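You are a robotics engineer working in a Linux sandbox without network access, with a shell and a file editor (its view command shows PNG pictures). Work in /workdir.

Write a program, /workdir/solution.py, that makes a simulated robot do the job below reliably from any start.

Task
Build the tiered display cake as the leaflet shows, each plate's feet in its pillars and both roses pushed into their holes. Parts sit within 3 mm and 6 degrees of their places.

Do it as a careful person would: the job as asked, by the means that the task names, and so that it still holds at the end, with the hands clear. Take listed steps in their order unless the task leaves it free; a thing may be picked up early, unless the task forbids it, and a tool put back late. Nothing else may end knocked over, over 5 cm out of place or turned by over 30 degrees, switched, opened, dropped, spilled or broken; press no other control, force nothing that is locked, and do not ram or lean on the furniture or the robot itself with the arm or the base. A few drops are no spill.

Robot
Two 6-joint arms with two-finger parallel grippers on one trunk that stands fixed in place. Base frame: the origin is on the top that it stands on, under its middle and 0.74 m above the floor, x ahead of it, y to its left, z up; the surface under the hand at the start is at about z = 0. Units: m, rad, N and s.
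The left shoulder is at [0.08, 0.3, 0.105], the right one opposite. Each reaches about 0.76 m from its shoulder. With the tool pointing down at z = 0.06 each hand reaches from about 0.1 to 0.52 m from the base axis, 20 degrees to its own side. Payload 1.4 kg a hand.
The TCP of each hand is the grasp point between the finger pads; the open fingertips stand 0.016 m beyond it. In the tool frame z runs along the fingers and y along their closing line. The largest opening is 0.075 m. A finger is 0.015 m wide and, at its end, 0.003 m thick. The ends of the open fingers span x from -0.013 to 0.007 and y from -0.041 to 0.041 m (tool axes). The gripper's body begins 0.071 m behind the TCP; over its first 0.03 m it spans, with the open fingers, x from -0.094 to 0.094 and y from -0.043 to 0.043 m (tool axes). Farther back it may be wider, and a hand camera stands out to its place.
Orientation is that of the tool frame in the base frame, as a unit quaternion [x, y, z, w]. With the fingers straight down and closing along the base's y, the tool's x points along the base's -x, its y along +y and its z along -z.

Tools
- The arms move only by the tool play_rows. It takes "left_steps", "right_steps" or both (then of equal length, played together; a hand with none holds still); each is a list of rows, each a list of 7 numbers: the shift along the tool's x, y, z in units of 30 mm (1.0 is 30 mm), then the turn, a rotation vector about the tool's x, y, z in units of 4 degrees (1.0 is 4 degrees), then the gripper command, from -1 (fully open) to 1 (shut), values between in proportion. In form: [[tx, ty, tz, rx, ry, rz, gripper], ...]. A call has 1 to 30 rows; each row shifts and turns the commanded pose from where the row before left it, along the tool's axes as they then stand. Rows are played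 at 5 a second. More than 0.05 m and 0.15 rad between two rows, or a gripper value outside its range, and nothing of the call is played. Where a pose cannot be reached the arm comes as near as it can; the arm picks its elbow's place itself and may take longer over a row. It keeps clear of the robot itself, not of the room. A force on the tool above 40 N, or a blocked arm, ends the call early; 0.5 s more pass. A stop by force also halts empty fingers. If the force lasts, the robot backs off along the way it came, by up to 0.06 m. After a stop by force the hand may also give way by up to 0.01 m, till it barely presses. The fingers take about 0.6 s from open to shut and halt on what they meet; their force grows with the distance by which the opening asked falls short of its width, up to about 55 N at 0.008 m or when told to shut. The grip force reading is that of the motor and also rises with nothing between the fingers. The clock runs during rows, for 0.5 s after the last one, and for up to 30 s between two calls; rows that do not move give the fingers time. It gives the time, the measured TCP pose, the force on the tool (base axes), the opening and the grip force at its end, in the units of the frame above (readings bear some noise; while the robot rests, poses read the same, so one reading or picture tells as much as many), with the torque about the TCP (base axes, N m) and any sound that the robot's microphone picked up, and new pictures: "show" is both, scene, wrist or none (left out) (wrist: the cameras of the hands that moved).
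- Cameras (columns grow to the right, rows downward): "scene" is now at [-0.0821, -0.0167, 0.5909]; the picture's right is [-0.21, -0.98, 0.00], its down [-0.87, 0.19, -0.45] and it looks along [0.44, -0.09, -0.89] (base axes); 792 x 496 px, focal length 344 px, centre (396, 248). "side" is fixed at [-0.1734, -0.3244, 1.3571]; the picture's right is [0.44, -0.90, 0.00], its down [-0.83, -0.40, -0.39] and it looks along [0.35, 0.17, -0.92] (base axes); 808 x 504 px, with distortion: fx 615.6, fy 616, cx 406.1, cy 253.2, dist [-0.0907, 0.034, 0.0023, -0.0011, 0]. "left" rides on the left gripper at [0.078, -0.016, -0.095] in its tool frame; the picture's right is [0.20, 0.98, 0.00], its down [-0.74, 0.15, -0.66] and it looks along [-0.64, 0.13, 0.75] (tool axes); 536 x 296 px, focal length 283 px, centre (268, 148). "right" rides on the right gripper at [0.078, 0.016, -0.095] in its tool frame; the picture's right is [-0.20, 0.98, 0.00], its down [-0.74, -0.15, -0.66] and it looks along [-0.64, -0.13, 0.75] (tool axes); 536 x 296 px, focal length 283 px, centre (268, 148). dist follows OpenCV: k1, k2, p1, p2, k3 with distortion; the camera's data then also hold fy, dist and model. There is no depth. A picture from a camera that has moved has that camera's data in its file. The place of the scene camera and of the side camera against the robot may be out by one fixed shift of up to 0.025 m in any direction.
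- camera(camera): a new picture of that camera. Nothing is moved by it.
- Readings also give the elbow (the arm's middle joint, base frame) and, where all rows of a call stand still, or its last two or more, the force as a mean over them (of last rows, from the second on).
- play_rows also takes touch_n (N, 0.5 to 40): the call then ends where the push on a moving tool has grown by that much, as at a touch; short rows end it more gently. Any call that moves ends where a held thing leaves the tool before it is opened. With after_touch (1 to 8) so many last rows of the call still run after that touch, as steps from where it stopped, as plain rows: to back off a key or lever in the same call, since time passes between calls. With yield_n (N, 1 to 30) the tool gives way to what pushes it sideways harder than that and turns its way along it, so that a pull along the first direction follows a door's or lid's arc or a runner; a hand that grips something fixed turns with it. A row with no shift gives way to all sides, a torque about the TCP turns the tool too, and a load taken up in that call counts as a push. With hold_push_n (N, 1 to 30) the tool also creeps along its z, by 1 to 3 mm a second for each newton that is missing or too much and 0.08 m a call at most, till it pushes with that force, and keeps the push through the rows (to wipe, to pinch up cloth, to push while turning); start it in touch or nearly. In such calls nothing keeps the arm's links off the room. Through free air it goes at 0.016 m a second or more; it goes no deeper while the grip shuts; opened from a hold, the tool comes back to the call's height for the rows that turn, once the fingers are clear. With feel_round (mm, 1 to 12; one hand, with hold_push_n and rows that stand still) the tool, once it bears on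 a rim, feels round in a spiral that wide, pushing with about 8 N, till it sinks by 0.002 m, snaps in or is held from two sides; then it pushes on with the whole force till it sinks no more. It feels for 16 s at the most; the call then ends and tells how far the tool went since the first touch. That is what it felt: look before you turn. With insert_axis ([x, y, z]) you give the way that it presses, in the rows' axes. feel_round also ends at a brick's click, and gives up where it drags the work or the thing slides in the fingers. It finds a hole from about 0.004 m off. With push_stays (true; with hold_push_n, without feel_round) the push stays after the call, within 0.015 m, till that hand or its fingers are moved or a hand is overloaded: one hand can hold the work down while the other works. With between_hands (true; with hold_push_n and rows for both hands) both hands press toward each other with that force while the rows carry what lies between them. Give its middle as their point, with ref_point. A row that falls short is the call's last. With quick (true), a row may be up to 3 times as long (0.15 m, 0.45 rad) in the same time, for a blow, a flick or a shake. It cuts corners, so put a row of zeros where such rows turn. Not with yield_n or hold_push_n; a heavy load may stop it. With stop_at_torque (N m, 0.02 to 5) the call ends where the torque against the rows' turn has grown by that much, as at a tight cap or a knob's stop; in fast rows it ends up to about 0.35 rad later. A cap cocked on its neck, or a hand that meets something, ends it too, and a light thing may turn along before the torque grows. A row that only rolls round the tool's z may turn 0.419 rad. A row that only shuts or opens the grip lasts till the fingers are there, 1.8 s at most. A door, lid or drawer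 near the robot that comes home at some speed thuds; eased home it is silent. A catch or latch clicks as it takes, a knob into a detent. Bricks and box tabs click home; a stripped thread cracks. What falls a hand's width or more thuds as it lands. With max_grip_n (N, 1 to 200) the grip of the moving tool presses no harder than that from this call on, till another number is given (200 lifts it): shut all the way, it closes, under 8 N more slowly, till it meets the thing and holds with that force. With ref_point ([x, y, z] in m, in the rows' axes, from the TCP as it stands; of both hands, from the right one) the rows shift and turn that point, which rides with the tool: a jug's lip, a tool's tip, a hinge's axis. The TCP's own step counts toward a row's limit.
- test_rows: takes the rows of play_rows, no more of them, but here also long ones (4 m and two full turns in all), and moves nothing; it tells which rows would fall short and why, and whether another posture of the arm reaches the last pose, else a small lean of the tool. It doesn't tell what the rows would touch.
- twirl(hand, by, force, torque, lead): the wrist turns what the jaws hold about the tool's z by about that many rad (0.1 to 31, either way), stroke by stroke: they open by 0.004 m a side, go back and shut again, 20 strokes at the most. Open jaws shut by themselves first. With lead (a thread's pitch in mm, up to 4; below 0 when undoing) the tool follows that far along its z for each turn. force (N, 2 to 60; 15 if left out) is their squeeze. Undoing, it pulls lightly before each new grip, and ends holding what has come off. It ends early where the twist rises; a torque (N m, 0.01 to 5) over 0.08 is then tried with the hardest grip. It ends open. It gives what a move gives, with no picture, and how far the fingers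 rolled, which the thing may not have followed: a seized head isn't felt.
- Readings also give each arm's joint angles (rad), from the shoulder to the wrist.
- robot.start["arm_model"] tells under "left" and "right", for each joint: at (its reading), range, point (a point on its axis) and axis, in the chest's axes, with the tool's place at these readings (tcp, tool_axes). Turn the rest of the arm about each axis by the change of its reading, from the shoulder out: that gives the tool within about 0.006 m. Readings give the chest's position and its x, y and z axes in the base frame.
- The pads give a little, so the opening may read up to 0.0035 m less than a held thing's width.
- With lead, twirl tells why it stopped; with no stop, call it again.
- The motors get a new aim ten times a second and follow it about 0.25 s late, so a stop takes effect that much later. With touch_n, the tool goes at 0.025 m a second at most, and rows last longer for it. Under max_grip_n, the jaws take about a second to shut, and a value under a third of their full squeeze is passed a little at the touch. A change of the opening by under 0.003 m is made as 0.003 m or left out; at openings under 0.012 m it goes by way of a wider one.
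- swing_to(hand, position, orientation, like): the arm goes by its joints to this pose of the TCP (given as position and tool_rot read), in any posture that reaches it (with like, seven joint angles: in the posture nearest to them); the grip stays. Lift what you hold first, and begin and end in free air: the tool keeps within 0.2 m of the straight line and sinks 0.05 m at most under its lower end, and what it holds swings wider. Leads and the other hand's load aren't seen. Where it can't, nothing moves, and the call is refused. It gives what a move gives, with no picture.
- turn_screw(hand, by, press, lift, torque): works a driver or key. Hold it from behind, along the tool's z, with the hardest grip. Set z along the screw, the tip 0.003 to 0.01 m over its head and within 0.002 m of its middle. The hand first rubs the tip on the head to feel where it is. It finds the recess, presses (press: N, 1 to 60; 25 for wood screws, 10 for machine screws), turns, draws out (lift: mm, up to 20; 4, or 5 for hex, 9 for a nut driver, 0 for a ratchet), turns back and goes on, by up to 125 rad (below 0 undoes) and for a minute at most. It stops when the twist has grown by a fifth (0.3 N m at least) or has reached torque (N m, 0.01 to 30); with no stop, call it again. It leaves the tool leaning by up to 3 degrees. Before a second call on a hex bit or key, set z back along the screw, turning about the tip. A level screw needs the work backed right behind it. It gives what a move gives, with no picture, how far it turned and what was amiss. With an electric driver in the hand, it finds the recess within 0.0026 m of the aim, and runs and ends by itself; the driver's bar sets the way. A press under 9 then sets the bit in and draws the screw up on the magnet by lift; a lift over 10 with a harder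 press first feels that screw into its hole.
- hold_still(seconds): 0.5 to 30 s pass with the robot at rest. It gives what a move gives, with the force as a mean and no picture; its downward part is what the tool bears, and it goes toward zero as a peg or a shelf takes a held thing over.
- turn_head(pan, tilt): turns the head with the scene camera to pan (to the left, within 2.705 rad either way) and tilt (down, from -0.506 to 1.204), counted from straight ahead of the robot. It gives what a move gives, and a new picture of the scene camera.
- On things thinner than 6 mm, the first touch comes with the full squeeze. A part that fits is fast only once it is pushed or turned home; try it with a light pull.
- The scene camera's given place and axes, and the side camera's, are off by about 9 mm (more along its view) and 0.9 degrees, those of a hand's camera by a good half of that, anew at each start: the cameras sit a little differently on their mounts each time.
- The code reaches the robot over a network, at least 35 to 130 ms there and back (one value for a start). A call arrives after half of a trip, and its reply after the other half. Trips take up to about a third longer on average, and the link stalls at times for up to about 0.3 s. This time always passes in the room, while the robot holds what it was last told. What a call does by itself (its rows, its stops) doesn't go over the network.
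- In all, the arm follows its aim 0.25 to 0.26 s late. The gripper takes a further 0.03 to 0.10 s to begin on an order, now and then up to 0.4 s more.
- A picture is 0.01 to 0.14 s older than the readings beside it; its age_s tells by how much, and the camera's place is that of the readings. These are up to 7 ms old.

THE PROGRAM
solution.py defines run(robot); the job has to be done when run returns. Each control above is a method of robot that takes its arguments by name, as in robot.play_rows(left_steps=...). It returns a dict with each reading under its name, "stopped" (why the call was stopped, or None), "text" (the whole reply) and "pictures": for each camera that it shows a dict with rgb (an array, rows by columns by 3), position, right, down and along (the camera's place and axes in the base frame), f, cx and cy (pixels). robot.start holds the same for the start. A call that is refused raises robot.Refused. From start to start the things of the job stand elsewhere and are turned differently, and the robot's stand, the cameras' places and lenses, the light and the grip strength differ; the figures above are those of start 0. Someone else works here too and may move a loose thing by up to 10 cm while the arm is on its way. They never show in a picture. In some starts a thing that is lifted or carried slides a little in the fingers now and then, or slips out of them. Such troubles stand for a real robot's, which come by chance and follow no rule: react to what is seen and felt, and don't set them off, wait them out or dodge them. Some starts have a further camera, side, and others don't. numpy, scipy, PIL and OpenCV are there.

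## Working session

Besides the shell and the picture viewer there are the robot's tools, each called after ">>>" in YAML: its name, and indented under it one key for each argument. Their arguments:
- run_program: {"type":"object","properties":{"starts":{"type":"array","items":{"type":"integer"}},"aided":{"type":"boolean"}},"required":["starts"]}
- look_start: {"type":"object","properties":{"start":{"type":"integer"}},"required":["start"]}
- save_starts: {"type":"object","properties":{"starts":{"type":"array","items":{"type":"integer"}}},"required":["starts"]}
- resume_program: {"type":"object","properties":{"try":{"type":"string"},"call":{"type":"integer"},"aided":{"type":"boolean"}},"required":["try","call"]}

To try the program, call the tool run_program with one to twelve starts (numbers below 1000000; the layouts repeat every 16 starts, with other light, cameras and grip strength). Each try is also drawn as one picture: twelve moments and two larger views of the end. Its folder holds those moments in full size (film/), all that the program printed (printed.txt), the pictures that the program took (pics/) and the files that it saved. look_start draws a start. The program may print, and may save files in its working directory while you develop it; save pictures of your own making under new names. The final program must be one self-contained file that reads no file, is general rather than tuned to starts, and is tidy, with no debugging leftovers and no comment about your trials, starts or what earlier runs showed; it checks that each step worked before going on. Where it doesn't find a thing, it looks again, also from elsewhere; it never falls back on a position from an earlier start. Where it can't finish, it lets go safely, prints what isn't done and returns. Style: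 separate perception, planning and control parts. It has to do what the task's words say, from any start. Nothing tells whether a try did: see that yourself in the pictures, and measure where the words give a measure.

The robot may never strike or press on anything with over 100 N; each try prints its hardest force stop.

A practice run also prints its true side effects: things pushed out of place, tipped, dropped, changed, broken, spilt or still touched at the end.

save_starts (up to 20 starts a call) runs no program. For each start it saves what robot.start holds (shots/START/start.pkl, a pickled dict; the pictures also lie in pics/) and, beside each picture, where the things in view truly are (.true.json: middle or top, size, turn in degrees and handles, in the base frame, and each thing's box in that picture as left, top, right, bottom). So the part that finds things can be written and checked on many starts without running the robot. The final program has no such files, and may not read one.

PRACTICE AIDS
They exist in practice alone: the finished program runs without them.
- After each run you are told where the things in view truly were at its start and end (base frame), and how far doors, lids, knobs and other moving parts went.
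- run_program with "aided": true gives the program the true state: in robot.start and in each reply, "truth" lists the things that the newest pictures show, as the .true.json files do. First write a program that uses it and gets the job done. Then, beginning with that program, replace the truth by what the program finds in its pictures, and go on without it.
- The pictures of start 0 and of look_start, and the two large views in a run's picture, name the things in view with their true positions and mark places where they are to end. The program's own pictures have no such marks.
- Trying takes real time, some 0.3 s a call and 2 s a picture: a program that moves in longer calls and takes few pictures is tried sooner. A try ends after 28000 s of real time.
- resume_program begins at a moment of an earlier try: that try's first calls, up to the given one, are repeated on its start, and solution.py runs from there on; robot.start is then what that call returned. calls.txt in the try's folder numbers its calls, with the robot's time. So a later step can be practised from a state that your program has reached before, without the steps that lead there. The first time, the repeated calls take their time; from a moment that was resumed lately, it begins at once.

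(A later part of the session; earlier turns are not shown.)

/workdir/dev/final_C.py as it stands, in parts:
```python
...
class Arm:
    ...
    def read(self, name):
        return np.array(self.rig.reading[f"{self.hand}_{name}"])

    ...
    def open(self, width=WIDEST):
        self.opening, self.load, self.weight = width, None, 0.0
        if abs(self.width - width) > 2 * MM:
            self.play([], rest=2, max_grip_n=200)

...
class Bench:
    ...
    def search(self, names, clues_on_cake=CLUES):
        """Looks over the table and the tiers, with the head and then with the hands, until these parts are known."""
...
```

```bash
cd /workdir && cat dev/dbg.py && sed -n '/red rose/,$p' runs/052_start101/log.txt | cut -c1-200 | tail -70
```

```text
import pickle, time, traceback, os, re
np.set_printoptions(precision=4, suppress=True, linewidth=220)
_N = [0]; RIG = []; TRUTH = []
def _fmt(a):
    if isinstance(a, (float, np.floating)): return '%.3g' % a
    if isinstance(a, Thing): return '<%s %s tilt %.1f az %.0f s %.2f>' % (a.name, a.centre, np.degrees(np.arccos(np.clip(a.axis[2], -1, 1))), np.degrees(np.arctan2(a.axis[1], a.axis[0])), a.score)
    if isinstance(a, list): return '[' + ' '.join(map(_fmt, a)) + ']'
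    return str(a)
SHAPES = lambda: {k: v for k, v in globals().items() if isinstance(v, Shape)} | {'S0':STANDS[MIDDLE],'S1':STANDS[TOP],'B0':BRACKETS[MIDDLE],'B1':BRACKETS[TOP],'B2':BRACKETS[RACK]}
def _pack(t): return (next((k for k, v in SHAPES().items() if v is t.shape), None), t.frame, t.name, t.score)
def note(*a, view=None, things=(), others=()):
    tag = ''
    for v in ([] if view is None else view if isinstance(view, list) else [view]):
        _N[0] += 1; tag += ' #%d' % _N[0]
        with open('views.pkl', 'ab') as f:
            pickle.dump(dict(n=_N[0], png=cv2.imencode('.png', v.rgb)[1], q=v.q, widths=v.widths, tag=str(a[0]), call=v.call, cam=v.cam, frame=v.frame, f=v.focal, middle=v.middle, balance=v.balance, bulk=v.bulk.__dict__, truth=v.truth, things=[_pack(t) for t in things if t], others=[_pack(t) for t in others]), f)
    with open('log.txt', 'a') as f: print('c%d' % RIG[0].calls, *map(_fmt, a), tag, file=f)
class Counted:
    def __init__(s, robot): s.r = robot; s.calls = 0; s.start = robot.start; s.Refused = robot.Refused; s.truth = robot.start.get('truth'); RIG[:] = [s]; [s.start.setdefault('pictures', {}).update(robot.camera(camera=c)['pictures']) for c in ('left', 'right', 'scene') if c not in s.start.get('pictures', {})]
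    def __getattr__(s, n):
        def call(**k):
            s.calls += 1; o = getattr(s.r, n)(**k); s.last = o
            if n == 'camera': s.truth = o.get('truth')
            extra = [l for l in o['text'].split('\n') if re.search(r'sound|click|thud|short|keeps clear|crack', l) and 'pillar' not in l]
            if o.get('stopped') or extra: note('!!', n, o.get('stopped'), extra)
            return o
        return call
_look = Rig.look
def look(self, arm=None):
    v = _look(self, arm); v.call = RIG[0].calls; v.cam = arm.hand if arm else 'scene'; v.truth = RIG[0].truth; v.q = [a.q for a in self.arms]; v.widths = [a.width for a in self.arms]; return v
Rig.look = look
def true_near(p):
    T = RIG[0].truth or []
    t = min(T, key=lambda t: norm(p - np.array(t['centre'])), default=None)
    return t and 'TRUE %s %s tilt %s yaw %s' % (t['name'], t['centre'], t['tilt'], t['yaw'])
_play = Arm.play
def play(self, corners, *a, **k):
    try: _play(self, corners, *a, **k)
    finally:
        with open('trace.txt', 'a') as f: print('c%d' % RIG[0].calls, self.hand, traceback.extract_stack(limit=2)[0].name, (self.tool[:3, 3] * 1e3).round(1), 'lead', (gap(self.tool, self.model.tool(self.aim)) * ([1e3] * 3 + [57.3] * 3)).round(1), 'q', np.degrees(self.q).round(0), np.degrees(self.aim - self.q).round(1), 'F', self.read('wrist_force'), 'w', self.width, file=f)
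Arm.play = play
class _P(pickle.Pickler):
    def persistent_id(s, o):
        if isinstance(o, Shape): return next((k for k, v in SHAPES().items() if v is o), None)
        if isinstance(o, np.ndarray) and o.shape == (296, 536, 3): return '*pic'
        if isinstance(o, Counted): return '*robot'
        if isinstance(o, View): return '*none' if not any(o is t[0] for t in s.tips.values()) else None
        if isinstance(o, type) and globals().get(o.__name__) is o: return o.__name__
class _U(pickle.Unpickler):
    def find_class(s, m, n): return Exception if n == 'Refused' else super().find_class(m, n)
    def persistent_load(s, k): return RIG[0] if k == '*robot' else np.zeros((296, 536, 3), 'uint8') if k == '*pic' else None if k == '*none' else SHAPES().get(k) or globals()[k]
def checkpoint(bench, *more):
    for v, _, _ in bench.calibration.tips.values():
        for k in ('colour', 'hue', 'contrast', 'likeness', 'rgb', 'truth'): v.__dict__.pop(k, None)
    with open('state_%04d.pkl' % RIG[0].calls, 'wb') as f: p = _P(f); p.tips = bench.calibration.tips; p.dump((RIG[0].calls, bench, *more))
    note('checkpoint', *more)
def restore(bench, steps):
    if 'STATE' not in globals(): return bench, steps
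    import io, base64
    RIG[0].calls, bench, done, *more = _U(io.BytesIO(base64.b64decode(STATE))).load(); bench.rig.take(RIG[0].start)
    return bench, done
c669 located <red rose [ 0.4733 -0.4115  0.0195] tilt 0.1 az 165 s 0.73> <red rose [ 0.4732 -0.4118  0.0198] tilt 1.8 az 20 s 0.75> TRUE red sugar rose [0.472, -0.411, 0.019] tilt 0 yaw 115.0  #179 #1
c669 pick right 3.95 0.049 [ 0.7466 -0.0055 -0.6652] [-0.766   0.     -0.6428  0.0092  0.      0.0167] 
c673 hover <red rose [ 0.4734 -0.4111  0.0185] tilt 2.9 az 23 s 0.59> 0.474 TRUE red sugar rose [0.472, -0.411, 0.019] tilt 0 yaw 115.0  #181
c679 closing [-0.1584  0.5429 -0.377  -0.0158  0.0801  0.0592] 
c680 gripped 0.0338 
c681 onward right 2.87 False [ 0.5852  0.493  -0.6438] [ 0.3055 -0.2554  0.2618] 
c689 anchor 0.896 [-0.4687 -1.1198 -0.5292 -0.0774  0.1145 -0.    ] 
c689 anchor 0.594 [-0.5818 -0.5681 -1.3878  0.0337 -0.0085 -0.    ] 
c689 anchor 0.568 [ 0.1691  0.3905 -1.1471 -0.0609 -0.0574 -0.    ] 
c689 held <red rose [ 0.3114 -0.2494  0.2847] tilt 1.9 az -109 s 0.55> [ 0.7706  1.6497  0.4683  2.0019 -0.9098  0.0055] TRUE red sugar rose [0.31, -0.249, 0.284] tilt 3 yaw 154.0 [0.61 0.52 0.48]  #1
c693 anchor 0.544 [ 0.0083  0.4153 -1.0336 -0.0573 -0.0215  0.    ] 
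c693 anchor 0.745 [-0.7549 -1.1984 -0.4643 -0.1235 -0.101  -0.    ] 
c693 held <red rose [ 0.3111 -0.2513  0.2705] tilt 0.5 az 15 s 0.55> [-0.2842 -0.4689  0.17   -0.0861  0.2442 -0.0029] TRUE red sugar rose [0.31, -0.251, 0.27] tilt 1 yaw 154.0 [0.52 0.57]  #185 #186
c693 aimed 0.401 0.463 
c695 lowered 0.0115 [ -2.0671  -1.416  -11.1392   0.0758   3.0985  -0.3952] 
c696 pressed 4 0.0105 [ -1.549   -0.3593 -10.4287   0.0327   0.818   -0.377 ] 
c697 pressed 8 0.00793 [-0.9959  0.5413 -7.9285  0.3221  0.2658 -0.2952] 
c698 pressed 12 0.00446 [-0.2641  1.5687 -4.5305  0.5408 -0.2028 -0.1932] 
c699 pressed 16 -0.00262 [-0.4793  2.1152  2.4853  0.6728 -0.8109  0.1207] 
c702 lean [ 0.3502 -0.3067 -0.    ] 0.652 TRUE top cake tier [0.311, -0.25, 0.22] tilt 0 yaw -90.0  #187 #188
c706 anchor 0.577 [ 1.5941  0.7008 -1.011  -0.1317 -0.0078  0.    ] 
c706 anchor 0.909 [ 1.0455 -0.8738 -0.4448 -0.0306 -0.1991 -0.    ] 
c706 check <red rose [ 0.3097 -0.2518  0.2523] tilt 3.2 az 70 s 0.47> [1.7128 2.5907 3.2127] TRUE red sugar rose [0.311, -0.25, 0.252] tilt 2 yaw 155.0 [0.47 0.47]  #189 #190
c709 anchor 0.577 [ 1.5941  0.7008 -1.011  -0.1317 -0.0078  0.    ] 
c709 anchor 0.909 [ 1.0455 -0.8738 -0.4448 -0.0306 -0.1991 -0.    ] 
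c709 anchor 0.567 [ 1.7038  0.297  -1.1596 -0.0222  0.1064 -0.    ] 
c709 check <red rose [ 0.3099 -0.2514  0.2521] tilt 1.2 az 89 s 0.47> [1.036  2.3987 1.1976] TRUE red sugar rose [0.311, -0.25, 0.252] tilt 2 yaw 155.0 [0.48 0.46 0.47]  #191 #192 #193
c711 anchor 0.577 [ 1.5941  0.7008 -1.011  -0.1317 -0.0078  0.    ] 
c711 anchor 0.909 [ 1.0455 -0.8738 -0.4448 -0.0306 -0.1991 -0.    ] 
c711 anchor 0.567 [ 1.7038  0.297  -1.1596 -0.0222  0.1064 -0.    ] 
c711 anchor 0.665 [ 2.1508  1.0019 -0.9162 -0.0664 -0.0417 -0.    ] 
c711 check <red rose [ 0.3099 -0.2509  0.2522] tilt 0.8 az 155 s 0.48> [0.8331 2.4234 0.7949] TRUE red sugar rose [0.311, -0.25, 0.252] tilt 2 yaw 155.0 [0.51 0.48 0.47 0.45]  #194 #195 #196 #197
c711 SETBACK it does not sit in its place  
c711 pick right 3.99 0.049 [ 0.6342  0.4376 -0.6374] [-0.766   0.     -0.6428  0.0092 -0.      0.0167] 
c715 hover <red rose [ 0.3069 -0.2546  0.2534] tilt 1.9 az 75 s 0.56> 0.558 TRUE red sugar rose [0.311, -0.25, 0.252] tilt 2 yaw 155.0  #198
c721 closing [-0.0131 -0.0616  0.5942  0.0014 -0.0494 -0.2274] 
c722 gripped 0.0333 
c723 lowered 0.0021 [ 0.28   -1.3407 -2.0277 -0.0214  0.6048  0.0481] 
c724 pressed 4 0.00149 [ 0.5234 -0.001  -1.4696  0.1365  0.2696  0.1788] 
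c725 pressed 8 -0.000361 [-0.1043  1.0464  0.3402  0.3934  0.074   0.5012] 
c726 pressed 12 -0.00275 [ 0.6546  1.7426  2.6854  0.5855 -0.194   0.6725] 
c733 lean [ 1.7906  0.0541 -0.    ] 0.566 TRUE top cake tier [0.312, -0.249, 0.22] tilt 0 yaw -90.0  #199 #200 #201
c742 lean [-0.5299 -1.4735 -0.    ] 0.592 TRUE top cake tier [0.309, -0.251, 0.22] tilt 0 yaw -91.0  #202 #203
c748 lean [ 0.1108  0.2914 -0.    ] 0.603 TRUE top cake tier [0.31, -0.249, 0.22] tilt 0 yaw -90.0  #204 #205
c752 anchor 0.53 [ 2.9661  2.3101 -1.8362 -0.1342  0.2186  0.    ] 
c752 anchor 0.892 [-0.3186  0.8357 -0.5001  0.0155 -0.1598 -0.0001] 
c752 check <red rose [ 0.3096 -0.2514  0.252 ] tilt 2.2 az 86 s 0.53> [1.3389 2.3011 2.1951] TRUE red sugar rose [0.309, -0.25, 0.252] tilt 2 yaw 154.0 [0.62 0.47]  #206 #207
c755 anchor 0.53 [ 2.9661  2.3101 -1.8362 -0.1342  0.2186  0.    ] 
c755 anchor 0.892 [-0.3186  0.8357 -0.5001  0.0155 -0.1598 -0.0001] 
c755 anchor 0.609 [ 0.8002  1.157  -0.9327 -0.0995 -0.0114 -0.    ] 
c755 check <red rose [ 0.3107 -0.2513  0.2519] tilt 1.4 az -148 s 0.47> [0.3041 2.1039 1.3683] TRUE red sugar rose [0.309, -0.25, 0.252] tilt 2 yaw 154.0 [0.58 0.43 0.41]  #208 #209 #210
c757 anchor 0.53 [ 2.9661  2.3101 -1.8362 -0.1342  0.2186  0.    ] 
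c757 anchor 0.892 [-0.3186  0.8357 -0.5001  0.0155 -0.1598 -0.0001] 
c757 anchor 0.609 [ 0.8002  1.157  -0.9327 -0.0995 -0.0114 -0.    ] 
c757 anchor 0.595 [ 0.6573  1.1041 -0.8091 -0.136  -0.0975 -0.    ] 
c757 check <red rose [ 0.3105 -0.2514  0.2519] tilt 1.3 az -153 s 0.45> [0.4054 2.1039 1.279 ] TRUE red sugar rose [0.309, -0.25, 0.252] tilt 2 yaw 154.0 [0.58 0.42 0.4  0.37]  #211 #212 #213 #214
c757 SETBACK it does not sit in its place  
c757 pick right 3.94 0.049 [ 0.6947  0.3552 -0.6255] [-0.766  -0.     -0.6428  0.0092  0.      0.0167] 
c761 hover <red rose [ 0.3054 -0.2533  0.253 ] tilt 0.5 az 66 s 0.53> 0.543 TRUE red sugar rose [0.309, -0.25, 0.252] tilt 2 yaw 154.0  #215
c763 closing [ 0.1779 -0.3723  0.7186  0.1302 -0.4181 -0.019 ] 
c764 gripped 0.0333 
c765 lowered 0.00231 [-0.5904 -0.0952 -2.2248 -0.0896  0.7476  0.1374] 
c766 pressed 4 0.00169 [-0.5446  0.9998 -1.6737  0.2143  0.277   0.4778] 
c767 pressed 8 0.000351 [-0.5266  1.3073 -0.3532  0.3492  0.15    0.4646] 
c768 pressed 12 -0.00292 [-0.4135  1.7764  2.844   0.6239 -0.4198  0.3385] 
c774 lean [ 0.7191 -0.0342 -0.    ] 0.555 TRUE top cake tier [0.312, -0.25, 0.22] tilt 0 yaw -90.0  #216 #217 #218
c778 anchor 0.486 [ 0.196  -0.2532 -1.421   0.0028  0.0054 -0.    ] 
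c778 anchor 0.886 [ 1.5355 -1.4602 -0.2696 -0.0862 -0.284  -0.0001] 
c778 check <red rose [ 0.3103 -0.251   0.2515] tilt 2.6 az 54 s 0.47> [0.7064 1.7413 2.5865] TRUE red sugar rose [0.311, -0.25, 0.252] tilt 2 yaw 154.0 [0.38 0.51]  #219 #220
c781 cpu 158 rss 254 
```

```bash
cd /workdir && cat > /tmp/pushes.py <<'E'
import glob,re
for d in sorted(glob.glob('runs/0[45]*')):
    try: L=open(d+'/log.txt').read().splitlines()
    except: continue
    step=None;seq=[]
    for l in L:
        if 'checkpoint' in l: step=l.split(None,3)[3].strip()
        if not step or 'rose' not in step: continue
        w=l.split()
        if len(w)<3: continue
        if w[1]=='lowered': seq=['%.1f'%(float(w[2])*1e3)]
        elif w[1]=='pressed': seq.append('%s:%.1f'%(w[2],float(w[3])*1e3))
        elif w[1]=='check' and seq:
            m=re.search(r'> \[([^\]]*)\]',l); t=re.search(r'TRUE \w+ sugar rose \[([^\]]*)\]',l)
            print(d[5:],step[:4],' '.join(seq),'| seen',m.group(1).split()[1],'true',t and t.group(1).split()[-1]); seq=[]
E
python3 /tmp/pushes.py | sort -k2,2 -s
```

```text
040_start44 pink 7.1 4:7.0 8:5.0 12:0.5 16:-1.8 20:-2.1 | seen 0.1756 true None
040_start46 pink 8.0 4:7.8 8:7.3 12:5.3 16:2.6 20:-1.6 24:-3.8 | seen 0.4556 true None
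040_start48 pink 7.6 4:7.6 8:7.1 12:5.2 16:-0.2 20:-0.4 | seen 0.5077 true None
040_start49 pink 9.2 4:9.1 8:7.8 12:5.6 16:0.2 20:-0.6 | seen 0.2977 true None
040_start50 pink 7.4 4:7.4 8:7.3 12:5.2 16:1.2 20:-2.0 24:-3.9 | seen 0.2109 true None
040_start51 pink 6.4 4:6.5 8:5.1 12:2.1 16:-2.0 20:-3.3 | seen 0.1813 true None
040_start52 pink 8.1 4:7.5 8:5.0 12:0.4 16:-2.7 | seen 0.2743 true None
040_start53 pink 7.3 4:7.8 8:6.6 12:3.3 16:1.4 20:1.0 | seen 2.8256 true None
040_start53 pink 2.7 4:2.5 8:2.3 12:0.3 16:-0.2 20:-0.3 24:-0.9 | seen 0.0877 true None
040_start54 pink 8.3 4:8.4 8:8.0 12:5.9 16:1.8 20:-1.1 24:-2.8 | seen 0.5 true None
040_start55 pink 7.2 4:6.7 8:5.1 12:-0.6 16:-2.2 20:-4.0 | seen 0.3194 true None
040_start60 pink 8.4 4:8.7 8:7.5 12:5.9 16:2.9 20:1.1 24:0.1 28:-3.6 | seen 2.8535 true None
040_start60 pink 2.1 4:1.9 8:1.7 12:1.1 16:-1.6 20:-1.9 24:-3.8 | seen -0.0164 true None
040_start61 pink 5.9 4:5.8 8:5.0 12:2.7 16:-0.7 20:-0.9 | seen 0.132 true None
044_start62 pink 7.0 4:6.9 8:4.6 12:0.9 16:0.2 | seen 1.9941 true None
044_start62 pink 1.8 4:1.6 8:1.1 12:-1.0 16:-1.6 20:-2.0 24:-5.0 | seen -0.2157 true None
044_start63 pink 10.3 4:9.5 8:6.5 12:2.8 16:-3.2 | seen 0.9468 true None
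044_start64 pink 7.3 4:7.4 8:6.4 12:0.9 16:-0.2 20:-0.4 | seen 0.1852 true None
044_start65 pink 9.2 4:9.2 8:8.4 12:6.9 16:4.1 20:-0.4 24:-1.1 | seen 0.3311 true None
044_start66 pink 8.1 4:8.1 8:7.3 12:5.2 16:1.8 20:-1.8 24:-3.7 | seen 0.0032 true None
044_start67 pink 7.2 4:7.0 8:5.5 12:2.6 16:-2.1 20:-3.0 | seen 0.4503 true None
044_start68 pink 9.2 4:8.7 8:6.7 12:3.7 16:-2.1 20:-3.5 | seen 0.2225 true None
044_start69 pink 7.0 4:6.9 8:6.1 12:3.2 16:-1.2 20:-2.2 | seen 0.4647 true None
044_start70 pink 8.1 4:8.3 8:7.5 12:6.0 16:2.2 20:-1.1 24:-2.3 28:-4.8 | seen 0.075 true None
044_start71 pink 8.6 4:8.2 8:5.1 12:0.6 16:-2.8 | seen 0.0679 true None
044_start72 pink 9.7 4:9.2 8:5.6 12:1.3 16:-4.2 | seen 0.2645 true None
044_start73 pink 7.6 4:7.4 8:6.2 12:4.0 16:-1.4 20:-2.1 | seen 0.0811 true None
048_start74 pink 9.9 4:9.5 8:8.0 12:4.8 16:-1.0 20:-3.5 | seen 0.1579 true 0.07
048_start82 pink 8.1 4:7.9 8:6.6 12:4.3 16:-0.6 20:-1.1 | seen 0.2904 true 0.07
048_start83 pink 7.0 4:6.8 8:6.0 12:3.1 16:-1.8 20:-2.8 | seen 0.2703 true 0.07
049_start11 pink 9.2 4:8.8 8:5.9 12:0.4 16:-2.0 20:-3.5 | seen 0.392 true 0.07
049_start5 pink 7.8 4:7.9 8:6.9 12:4.0 16:-0.6 20:-1.8 24:-5.0 | seen 0.4658 true 0.07
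049_start7 pink 11.9 4:9.1 8:6.1 12:-0.6 16:-1.5 | seen 0.4804 true 0.07
049_start74 pink 9.7 4:9.0 8:6.5 12:3.6 16:-2.1 20:-3.6 | seen 0.0745 true 0.07
052_start100 pink 8.2 4:7.7 8:6.0 12:1.7 16:-2.1 20:-3.1 | seen 0.2652 true 0.07
052_start101 pink 9.2 4:9.1 8:8.2 12:6.2 16:2.5 20:-0.9 24:-3.8 | seen 0.4909 true 0.07
052_start89 pink 9.6 4:9.5 8:7.6 12:5.5 16:0.8 20:-1.6 24:-3.4 | seen 0.4974 true 0.07
052_start92 pink 8.1 4:7.8 8:6.9 12:4.4 16:-1.2 20:-2.7 | seen 0.2137 true 0.07
052_start94 pink 7.5 4:7.7 8:7.3 12:5.4 16:2.1 20:-1.5 24:-4.6 | seen 0.4231 true 0.07
052_start96 pink 6.2 4:6.3 8:6.0 12:0.8 16:-0.1 | seen 0.5248 true 0.07
052_start97 pink 6.9 4:6.9 8:6.7 12:3.7 16:-0.4 20:-0.8 | seen 0.6031 true 0.07
052_start98 pink 7.7 4:7.7 8:7.2 12:5.5 16:1.1 20:-1.5 24:-3.6 | seen 0.2065 true 0.07
052_start99 pink 7.8 4:7.6 8:6.6 12:3.4 16:-1.8 20:-2.7 | seen 0.3099 true 0.07
040_start44 red  10.9 4:10.2 8:7.8 12:4.0 16:-2.7 | seen 0.731 true None
040_start46 red  10.8 4:9.7 8:7.1 12:2.0 16:-3.2 | seen 0.8274 true None
040_start48 red  12.0 4:9.9 8:7.2 12:3.9 16:-2.2 20:-7.2 | seen 0.0841 true None
040_start49 red  11.4 4:10.0 8:7.2 12:3.5 16:-2.6 | seen 0.0903 true None
040_start50 red  11.0 4:10.0 8:7.3 12:3.3 16:-2.4 20:-7.7 | seen 0.2204 true None
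040_start51 red  11.0 4:9.7 8:6.6 12:2.1 16:-4.8 | seen 1.7844 true None
040_start52 red  10.0 4:9.0 8:6.2 12:-1.3 16:-3.8 | seen 0.1983 true None
040_start53 red  10.7 4:9.3 8:7.2 12:0.5 16:-5.1 | seen 0.4763 true None
040_start54 red  10.5 4:10.0 8:6.9 12:1.2 16:-3.5 | seen 0.1367 true None
040_start55 red  11.8 4:10.5 8:5.9 12:1.8 16:-3.5 | seen 0.3916 true None
040_start60 red  9.8 4:8.6 8:5.0 12:-2.6 | seen 0.3929 true None
040_start61 red  11.3 4:9.5 8:6.0 12:1.0 16:-6.6 | seen 0.0336 true None
042_start48 red  9.7 4:8.9 8:5.1 12:-1.8 16:-3.6 | seen 0.5138 true 0.25
044_start62 red  11.3 4:9.8 8:7.6 12:3.7 16:-3.6 | seen 0.3075 true None
044_start63 red  10.9 4:8.7 8:3.1 12:-4.2 | seen 0.5312 true None
044_start64 red  10.3 4:9.5 8:6.9 12:-0.3 16:-4.7 | seen 0.388 true None
044_start65 red  10.9 4:9.9 8:7.7 12:4.6 16:-2.4 20:-7.8 | seen -0.0078 true None
044_start66 red  11.5 4:10.8 8:8.4 12:5.3 16:-0.5 20:-7.4 | seen 0.5458 true None
044_start67 red  10.9 4:9.5 8:7.1 12:3.4 16:-4.9 | seen 0.5245 true None
044_start68 red  10.4 4:9.4 8:6.6 12:2.3 16:-2.8 | seen -0.2845 true None
044_start69 red  11.6 4:10.7 8:8.2 12:4.2 16:0.0 20:-7.0 | seen 0.8182 true None
044_start70 red  11.0 4:9.9 8:7.6 12:4.0 16:-2.5 20:-8.3 | seen -0.035 true None
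044_start71 red  10.0 4:8.6 8:4.7 12:-1.6 16:-4.1 | seen 0.2053 true None
044_start72 red  11.6 4:9.3 8:4.9 12:0.0 16:-6.2 | seen 0.5571 true None
044_start73 red  10.8 4:10.3 8:7.6 12:4.0 16:-3.0 | seen 0.9085 true None
046_start66 red  11.1 4:10.7 8:8.7 12:5.5 16:1.9 20:-5.8 | seen 0.4493 true None
048_start82 red  10.8 4:9.7 8:6.7 12:2.1 16:-3.8 | seen 0.0019 true 0.25
048_start83 red  11.0 4:10.3 8:7.9 12:4.5 16:-0.6 20:-8.0 | seen 0.2122 true 0.25
049_start11 red  10.6 4:9.9 8:6.6 12:3.0 16:-3.2 | seen 0.3543 true 0.25
049_start5 red  10.6 4:9.8 8:7.0 12:3.7 16:-3.9 | seen 0.3228 true 0.25
049_start7 red  10.5 4:9.4 8:5.2 12:-3.0 | seen 0.3096 true 0.25
049_start74 red  10.9 4:9.9 8:7.2 12:3.3 16:-3.2 | seen 0.6145 true 0.25
052_start100 red  10.2 4:9.1 8:5.5 12:-2.0 16:-4.9 | seen -0.2435 true 0.25
052_start101 red  11.5 4:10.5 8:7.9 12:4.5 16:-2.6 | seen 2.5907 true 0.252
052_start101 red  2.1 4:1.5 8:-0.4 12:-2.8 | seen 2.3011 true 0.252
052_start101 red  2.3 4:1.7 8:0.4 12:-2.9 | seen 1.7413 true 0.252
052_start89 red  11.7 4:11.0 8:8.8 12:5.5 16:-0.5 20:-7.2 | seen 0.5906 true 0.25
052_start92 red  10.1 4:9.0 8:6.2 12:-2.0 16:-4.9 | seen 0.24 true 0.25
052_start94 red  11.8 4:10.4 8:7.2 12:3.0 16:-4.5 | seen 0.9918 true 0.25
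052_start96 red  11.1 4:9.8 8:7.0 12:3.3 16:-2.4 20:-7.7 | seen 0.6524 true 0.25
052_start97 red  11.3 4:10.2 8:7.0 12:1.5 16:-2.7 | seen 0.1938 true 0.25
052_start98 red  11.2 4:10.8 8:8.3 12:4.9 16:-2.5 20:-7.9 | seen 0.0456 true 0.25
052_start99 red  10.1 4:8.8 8:5.8 12:0.2 16:-5.3 | seen -0.0481 true 0.25
```

```bash
cd /workdir && grep -n -E "checkpoint|SETBACK" runs/052_start89/log.txt | cut -c1-120; cat /tmp/replay.py; cat dev/heldset.py
```

```text
46:c92 checkpoint 0 pink rose 
72:c143 checkpoint 1 tall pillar 
106:c247 checkpoint 2 tall pillar 
126:c286 checkpoint 3 tall pillar 
145:c321 checkpoint 4 tall pillar 
168:c360 SETBACK it does not go into its seat  
182:c378 SETBACK it does not go into its seat  
201:c407 SETBACK it does not go into its seat  
231:c472 SETBACK it does not go into its seat  
245:c496 SETBACK it does not go into its seat  
259:c519 SETBACK it does not go into its seat  
289:c563 checkpoint 5 middle tier 
317:c646 checkpoint 6 short pillar 
346:c704 checkpoint 7 short pillar 
371:c746 checkpoint 8 short pillar 
390:c783 SETBACK it does not go into its seat  
404:c804 checkpoint 9 short pillar 
425:c848 checkpoint 10 top tier 
441:c884 checkpoint 11 red rose 
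447:c895 SETBACK it is no longer where it was  
exec(open('/workdir/dev/lib.py').read())
import re
def helds(run,what='pillar'):
    R=records(run)
    for l in open(rundir(run)+'/log.txt'):
        m=re.match(r'c(\d+) held <(.*?) \[(.*?)\] tilt (\S+) .*?> \[(.*?)\] (.*) \[([^\[]*?)\]  (#.*)',l)
        if not m or what not in m[2]: continue
        X=[R.get(int(n[1:])) for n in m[8].split()]
        if None in X or 'q' not in X[0]: continue
        g=np.array(m[5].split(),float)/([1e3]*3+[57.3]*3); t=unpack(X[0]['things'])[0]
        tool=min((ARMS[h].tool(q) for h,q in zip(HANDS,X[-1]['q'])),key=lambda T:norm(T[:3,3]-t.centre))
        tr=re.search(r'\[(.*?)\] tilt (\S+)',m[6])
        yield int(m[1]),replace(t,frame=nudge(t.frame,-g)),t,tool,X,tr and (np.array(tr[1].split(','),float),float(tr[2]))
def tilt(t): return np.degrees(np.arccos(t.axis[2]))
if __name__=='__main__':
  run,a,b=sys.argv[1],int(sys.argv[2]),int(sys.argv[3])
  for c,prior,seen,tool,X,tr in helds(run):
    if not a<=c<=b: continue
    V=[recview(x).doubted(.3*MM) for x in X]; others=unpack(X[0]['others'])
    spread=(MM*np.array([2,1.5,2]),DEG*np.array([2,4,2]),tool[:3,:3])
    ref=lambda g: fit(g,V,near(g.frame,*spread),others,(8,5,3,2))
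    G=sorted(likely_slips(prior,tool,V,others,np.linspace(-1,1,11)*35*DEG),key=lambda g:-g.score)
    def d(t): 
        L=t.moved(inverse(tool)); return 'sw %.1f out %.1f c %s'%(np.degrees(np.arctan2(L.axis[0],L.axis[2])),np.degrees(np.arcsin(L.axis[1])),(L.centre*1e3).round(1))
    print('c',c,[x['n'] for x in X],'true tilt',tr[1],'prior',d(prior),'| logged',d(seen),'tilt %.1f'%tilt(seen),'endon',np.array([abs(unit(v.eye-seen.centre)@seen.axis) for v in V]).round(2))
    for k,t in enumerate([ref(prior)]+[ref(g) for g in G[:4]]): print('    ',k,d(t),'sup %.0f'%t.support,t.scores.round(2),is_credible(t,tool,V))
exec(open('/workdir/dev/lib.py').read())
import re
def held_cases(run):
    R=records(run); out=[]
    for l in open(rundir(run)+'/log.txt'):
        if ' held <' not in l: continue
        ns=list(map(int,re.findall(r'#(\d+)',l))); x=R[ns[0]]; seen=unpack(x['things'])[0]
        g=np.array(re.search(r'> \[([^\]]*)\]',l).group(1).split(),float)/([1e3]*3+[57.3]*3)
        prior=replace(seen,frame=pose(rot(-g[3:])@seen.frame[:3,:3],seen.frame[:3,3]-g[:3]))
        m=re.search(r'TRUE .* \[([^\]]*)\] tilt (\S+) yaw (\S+)',l)
        if not m: continue
        tc=np.array(m.group(1).split(','),float); tt=float(m.group(2))
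        tools=[inverse(h[0]) for h in x['bulk']['hands']]
        k=int(np.argmin([norm(t[:3,3]-seen.centre)+ (w>.03 and seen.shape in STANDS) for t,w in zip(tools,x['widths'])]))
        out.append(dict(run=run,call=l.split()[0],recs=[R[n] for n in ns],seen=seen,prior=prior,tc=tc,tt=tt,tool=tools[k],width=x['widths'][k],hand=HANDS[k],others=unpack(x['others'])))
    off=np.median([c['seen'].centre-c['tc'] for c in out],0)
    for c in out: c['tc']=c['tc']+off
    return out
def err(c,t): return norm(t.centre-c['tc'])*1e3, abs(np.degrees(np.arccos(np.clip(t.axis[2],-1,1)))-c['tt'])
def good(c,t): e=err(c,t); return e[0]<5.5 and e[1]<6
def views_of(c): return [recview(x).doubted(.5*MM) if len(c['recs'])>1 else recview(x) for x in c['recs']]
```

```bash
cd /workdir && cat src/c_view.py
```

```text
# ======================================================================================
# Perception
# ======================================================================================

def ramp(x, low, high):
    return np.clip((x - low) / (high - low), 0, 1)


class Bulk:
    """The robot's own body as something that blocks the view."""

    def __init__(self, postures):
        """postures: an (ArmModel, joints, finger opening) for each arm."""
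        self.centres = np.concatenate([arm.spheres(q, width)[arm.round] for arm, q, width in postures])
        self.radii = np.concatenate([arm.radii[arm.round] for arm, _, _ in postures])
        self.hands = [(inverse(arm.tool(q)), arm.hand_solids(width)) for arm, q, width in postures]

    def hides(self, eye, points):
        rays, towards = unit(points - eye), self.centres - eye
        along = rays @ towards.T
        hidden = (((towards ** 2).sum(1) - along ** 2 < self.radii ** 2) & (along > 1.5 * self.radii)
                  & (along < norm(points - eye)[:, None])).any(1)
        for back, solids in self.hands:
            speed = np.einsum("spk,nk->nsp", solids[..., :3], (points - eye) @ back[:3, :3].T) + 1e-12
            crossing = (solids[..., 3] - solids[..., :3] @ apply(back, eye[None])[0]) / speed
            enter, leave = np.where(speed < 0, crossing, 0).max(2), np.where(speed > 0, crossing, 1).min(2)
            hidden |= (enter < leave).any(1)
        return hidden


class View:
    """One picture, the camera that took it, and how like each material its pixels are."""

    def __init__(self, picture, frame, bulk, balance=(0.0, 0.0)):
        self.rgb, self.frame, self.bulk, self.balance = picture["rgb"], frame, bulk, balance
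        self.focal = picture["f"]
        self.middle = np.array([picture["cx"], picture["cy"]]) - 0.5
        self.size = np.array(self.rgb.shape[1::-1])
        self.slack = 0.02 * MM

    def placed(self, frame, slack=0.02 * MM):
        """The same picture from a corrected camera pose; slack is how far it may still misplace things."""
        view = copy(self)
        view.frame, view.slack = frame, slack
        return view

    def doubted(self, slack=1 * MM):
        return self.placed(self.frame, slack)

    @property
    def eye(self):
        return self.frame[:3, 3]

    def project(self, points):
        local = (points - self.eye) @ self.frame[:3, :3]
        return self.focal * local[..., :2] / np.maximum(local[..., 2:], 1e-3) + self.middle

    def rays(self, pixels):
        flat = (np.asarray(pixels, float) - self.middle) / self.focal
        return unit(np.concatenate([flat, np.ones_like(flat[..., :1])], -1)) @ self.frame[:3, :3].T

    def on_level(self, pixels, height):
        rays = self.rays(pixels)
        return self.eye + rays * (height - self.eye[2]) / np.minimum(rays[..., 2:], -1e-3)

    def pixel_size(self, point):
        return max((point - self.eye) @ self.frame[:3, 2], 0.02) / self.focal

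    def shows(self, points, things=(), border=4):
        """Which points are in the picture and hidden by neither the robot nor the things."""
        pixels = self.project(points)
        seen = ((pixels > border) & (pixels < self.size - 1 - border)).all(1) & ~self.bulk.hides(self.eye, points)
        rays, distance = unit(points - self.eye), norm(points - self.eye)
        for thing in things:
            near = seen & (norm(np.cross(thing.centre - self.eye, rays)) < thing.shape.reach)
            if near.any():
                seen[near] = thing.cast(self.eye, rays[near])[0] > distance[near] - 1 * MM
        return seen

    @cached_property
    def colour(self):
        return cv2.GaussianBlur(self.rgb.astype(np.float32), (0, 0), 0.7)

    @cached_property
    def hue(self):
        """Tint (green to red, the same in light and shade) and warmth (blue to yellow)."""
        red, green, blue = np.log(self.colour + 4).transpose(2, 0, 1)
        return red - 1.5 * green + 0.5 * blue - self.balance[0], green - blue - self.balance[1]

    def table_balance(self):
        """This camera's colour cast, judged by the table top, which fills most of a view."""
        tint, warmth = self.hue
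        table = (warmth < 0.42) & (self.colour[..., 1] > 50)
        table &= tint < np.percentile(tint[table], 20) + 0.07
        return float(np.median(tint[table])) + 0.22, float(np.median(warmth[table])) - 0.26

    @cached_property
    def contrast(self):
        """Brightness and two colour differences, weighted so that colour edges count too."""
        return cv2.transform(self.colour, np.array([[0.33, 0.34, 0.33], [2.0, -3.0, 1.0], [0.4, 0.4, -0.8]]))

    @cached_property
    def likeness(self):
        tint, warmth = self.hue
        light = self.colour.max(2)
        around = cv2.blur(cv2.dilate(light, np.ones((21, 21), np.uint8)), (9, 9))
        maps = np.zeros((VAGUE,) + light.shape, np.float32)
        untinted = ramp(tint, -0.15, -0.07) * ramp(tint, 0.26, 0.14) * ramp(light, 35, 75)
        maps[PALE] = np.maximum(untinted * ramp(warmth, 0.56, 0.4), ramp(self.colour.min(2), 175, 205))
        maps[CREAM] = np.maximum(maps[CREAM], untinted * ramp(warmth, 0.7, 0.5))
        maps[[GOLD, RIM]] = ramp(warmth, 0.33, 0.52) * ramp(tint, 0.25, 0.1) * ramp(light, 25, 55)
        maps[[RIBBON, PETAL]] = ramp(tint, 0.15, 0.38) * ramp(warmth - 0.5 * tint, 0.4, 0.2)
        maps[DARK] = ramp(light / (around + 1), 0.8, 0.5)
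        maps[WOOD] = ramp(warmth, 0.35, 0.5) * ramp(tint, 0.0, 0.08)
        maps[LEAF] = (1 - maps[PETAL]) * (1 - maps[WHITE])
        maps[SHADE] = 0.7
        return maps

    def like(self, materials, pixels):
        column, row = np.moveaxis(np.clip(np.rint(pixels).astype(int), 0, self.size - 1), -1, 0)
        return self.likeness[materials, row, column]


class Outline:
    """The edges that a thing should show in a view."""

    def __init__(self, thing, view, others=(), spacing=3.0):
        size = view.pixel_size(thing.centre)
        points, across, before, beyond = thing.shape.edges(thing.local(view.eye), spacing * size)
        points, across = apply(thing.frame, points), across @ thing.frame[:3, :3].T
        seen = view.shows(points, others)
        self.view, self.share = view, seen.sum() / max(len(seen), 1)
        self.points, self.before, self.beyond = points[seen], before[seen], beyond[seen]
        self.pixels = view.project(self.points)
        self.ragged = (self.before == PETAL) & (self.beyond == OPEN)
        self.stands_out = np.ones(len(self.points))
        rays, pale = unit(self.points - view.eye), np.isin(self.before, PALE)
        for other in others:
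            ahead = pale & (norm(np.cross(other.centre - view.eye, rays)) < other.shape.reach)
            if ahead.any():
                self.stands_out[ahead] *= ~np.isin(other.cast(view.eye, rays[ahead])[1], PALE)
        self.normals = unit(across[seen] @ view.frame[:3, :2])

    def agreement(self, pixels, step=1.6):
        """How well the colours on both sides suit each edge, were it at these pixels."""
        aside, before, beyond = step * self.normals[:, None], self.before[:, None], self.beyond[:, None]
        outside = self.view.like(np.where(beyond == OPEN, before, beyond), pixels + aside)
        return (self.view.like(before, pixels - aside)
                * np.where(beyond == OPEN, 1 - 0.7 * outside * self.stands_out[:, None], outside))

    def best_shift(self, reach, stride=2):
        """The shift in the picture at which the colours agree best, and how well they do."""
        steps = stride * np.arange(-(reach // stride), reach // stride + 1)
        shifts = np.c_[tuple(grid(steps, steps))]
        scores = self.agreement(self.pixels[:, None] + shifts, max(1.6, stride)).mean(0)
        best = np.argmax(scores - 0.02 * (norm(shifts) / reach) ** 2)
        return shifts[best], scores[best]

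    def measure(self, reach):
        """For each edge, how far along its normal the picture has it, and how plainly."""
        offsets = np.arange(-reach - 1, reach + 1.01, 0.5)
        pixels = self.pixels[:, None] + offsets[:, None] * self.normals[:, None]
        along = (self.normals[:, ::-1] * [1, -1])[:, None]
        colours = sum(cv2.remap(self.view.contrast, (pixels + side * along).astype(np.float32), None,
                                cv2.INTER_CUBIC, borderMode=cv2.BORDER_REPLICATE) for side in (-0.7, 0.7)) / 2
        slope = norm(np.gradient(colours, 0.5, axis=1))
        left, middle, right = slope[:, :-2], slope[:, 1:-1], slope[:, 2:]
        plain = middle ** 2 / (middle ** 2 + 7.0 ** 2) * (0.1 + 0.9 * self.agreement(pixels[:, 1:-1]))
        plain *= (middle >= left) & (middle > right)
        pick = np.arange(len(plain)), np.argmax(
            plain * middle ** 0.25 * np.exp(-0.5 * (offsets[1:-1] / reach) ** 2), 1)
        fine = np.clip((right - left)[pick] / (2 * (2 * middle - left - right)[pick] + 1e-6), -1, 1)
        return offsets[1:-1][pick[1]] + 0.5 * fine, plain[pick]


def near(frame, metres, radians, axes=np.eye(3)):
    """A belief that a pose is about this one, give or take so much along and about the axes."""
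    spread = np.r_[np.broadcast_to(metres, 3), np.broadcast_to(radians, 3)]
    return lambda other: (gap(frame, other).reshape(2, 3) @ axes).ravel() / spread


def slide(thing, view, reach, others=(), normal=UP):
    """The thing moved within a plane, by up to reach, to where its colours agree best."""
    outline = Outline(thing, view, others, spacing=5)
    if len(outline.points) < 8:
        return replace(thing, score=0.0)
    pixels = max(int(reach / view.pixel_size(thing.centre)), 2)
    moved, score = outline.best_shift(pixels, max(pixels // 12, 1 + (pixels > 4)))
    ray = view.rays(view.project(thing.centre) + moved)
    centre = view.eye + ray * ((thing.centre - view.eye) @ normal) / (ray @ normal)
    return replace(thing, frame=shift(centre - thing.centre) @ thing.frame, score=score)


def fit(thing, views, belief, others=(), reaches=(6, 4, 2.5, 2)):
    """Refines a thing's pose until its edges lie on those in the views.

    belief gives the scaled errors of a pose by what was known before. Each view may have faults: a shift,
    a widened outline and a wrong scale. The result's score tells how plainly the views show the thing there.
    """
    frame, faults = thing.frame, np.zeros((len(views), 4))
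    firmness = 1 / np.ravel([[view.slack / view.pixel_size(thing.centre)] * 2 + [0.1, 0.1 * MM / thing.shape.reach]
                             for view in views])
    for reach in reaches:
        rows, misses, plainness, spreads = [np.zeros((0, 6 + faults.size))], [[]], [[]], [[]]
        outlines = [Outline(replace(thing, frame=frame), view, others) for view in views]
        counts = [len(outline.points) for outline in outlines]
        for n, (view, outline) in enumerate(zip(views, outlines)):
            if not counts[n]:
                continue
            by_faults = np.zeros((len(outline.points),) + faults.shape)
            by_faults[:, n] = np.c_[outline.normals, outline.beyond == OPEN,
                                    ((outline.pixels - outline.pixels.mean(0)) * outline.normals).sum(1)]
            outline.pixels = outline.pixels + (by_faults[:, n] @ faults[n])[:, None] * outline.normals
            local = (outline.points - view.eye) @ view.frame[:3, :3]
            slope = np.c_[outline.normals, -(outline.normals * local[:, :2]).sum(1) / local[:, 2]]
            slope = view.focal * slope / local[:, 2:] @ view.frame[:3, :3].T
            rows.append(np.c_[slope, np.cross(outline.points - frame[:3, 3], slope), by_faults.reshape(len(slope), -1)])
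            miss, plain = outline.measure(reach)
            misses.append(miss)
            plainness.append(plain)
            spreads.append(0.7 + outline.ragged * 1.5 * MM / view.pixel_size(thing.centre))
        rows, misses, plainness, spreads = (np.concatenate(x) for x in (rows, misses, plainness, spreads))
        if len(rows) < 12:
            return replace(thing, score=0.0, marks=[np.zeros(0)] * len(views))
        doubt = belief(frame)
        doubt_rows = np.array([belief(nudge(frame, d)) - doubt for d in 1e-5 * np.eye(6)]).T / 1e-5
        known = np.diag(np.r_[np.ones(6), firmness ** 2])
        known[:6, :6] += doubt_rows.T @ doubt_rows
        pull = -np.r_[doubt_rows.T @ doubt, firmness ** 2 * faults.ravel()]
        left = misses
        for scale in reach * np.array([0.7, 0.4, 0.3]):
            weights = plainness / (1 + (left / scale) ** 2) / spreads ** 2
            information = rows.T @ (weights[:, None] * rows) + known
            step = np.linalg.solve(information, rows.T @ (weights * misses) + pull)
            left = misses - rows @ step
        frame, faults = nudge(frame, step[:6]), faults + step[6:].reshape(faults.shape)
    marks = plainness * np.exp(-0.5 * (left / 1.2) ** 2)
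    return replace(thing, frame=frame, score=float(marks.mean()), marks=np.split(marks, np.cumsum(counts)[:-1]),
                   covariance=np.linalg.inv(information)[:6, :6])
```

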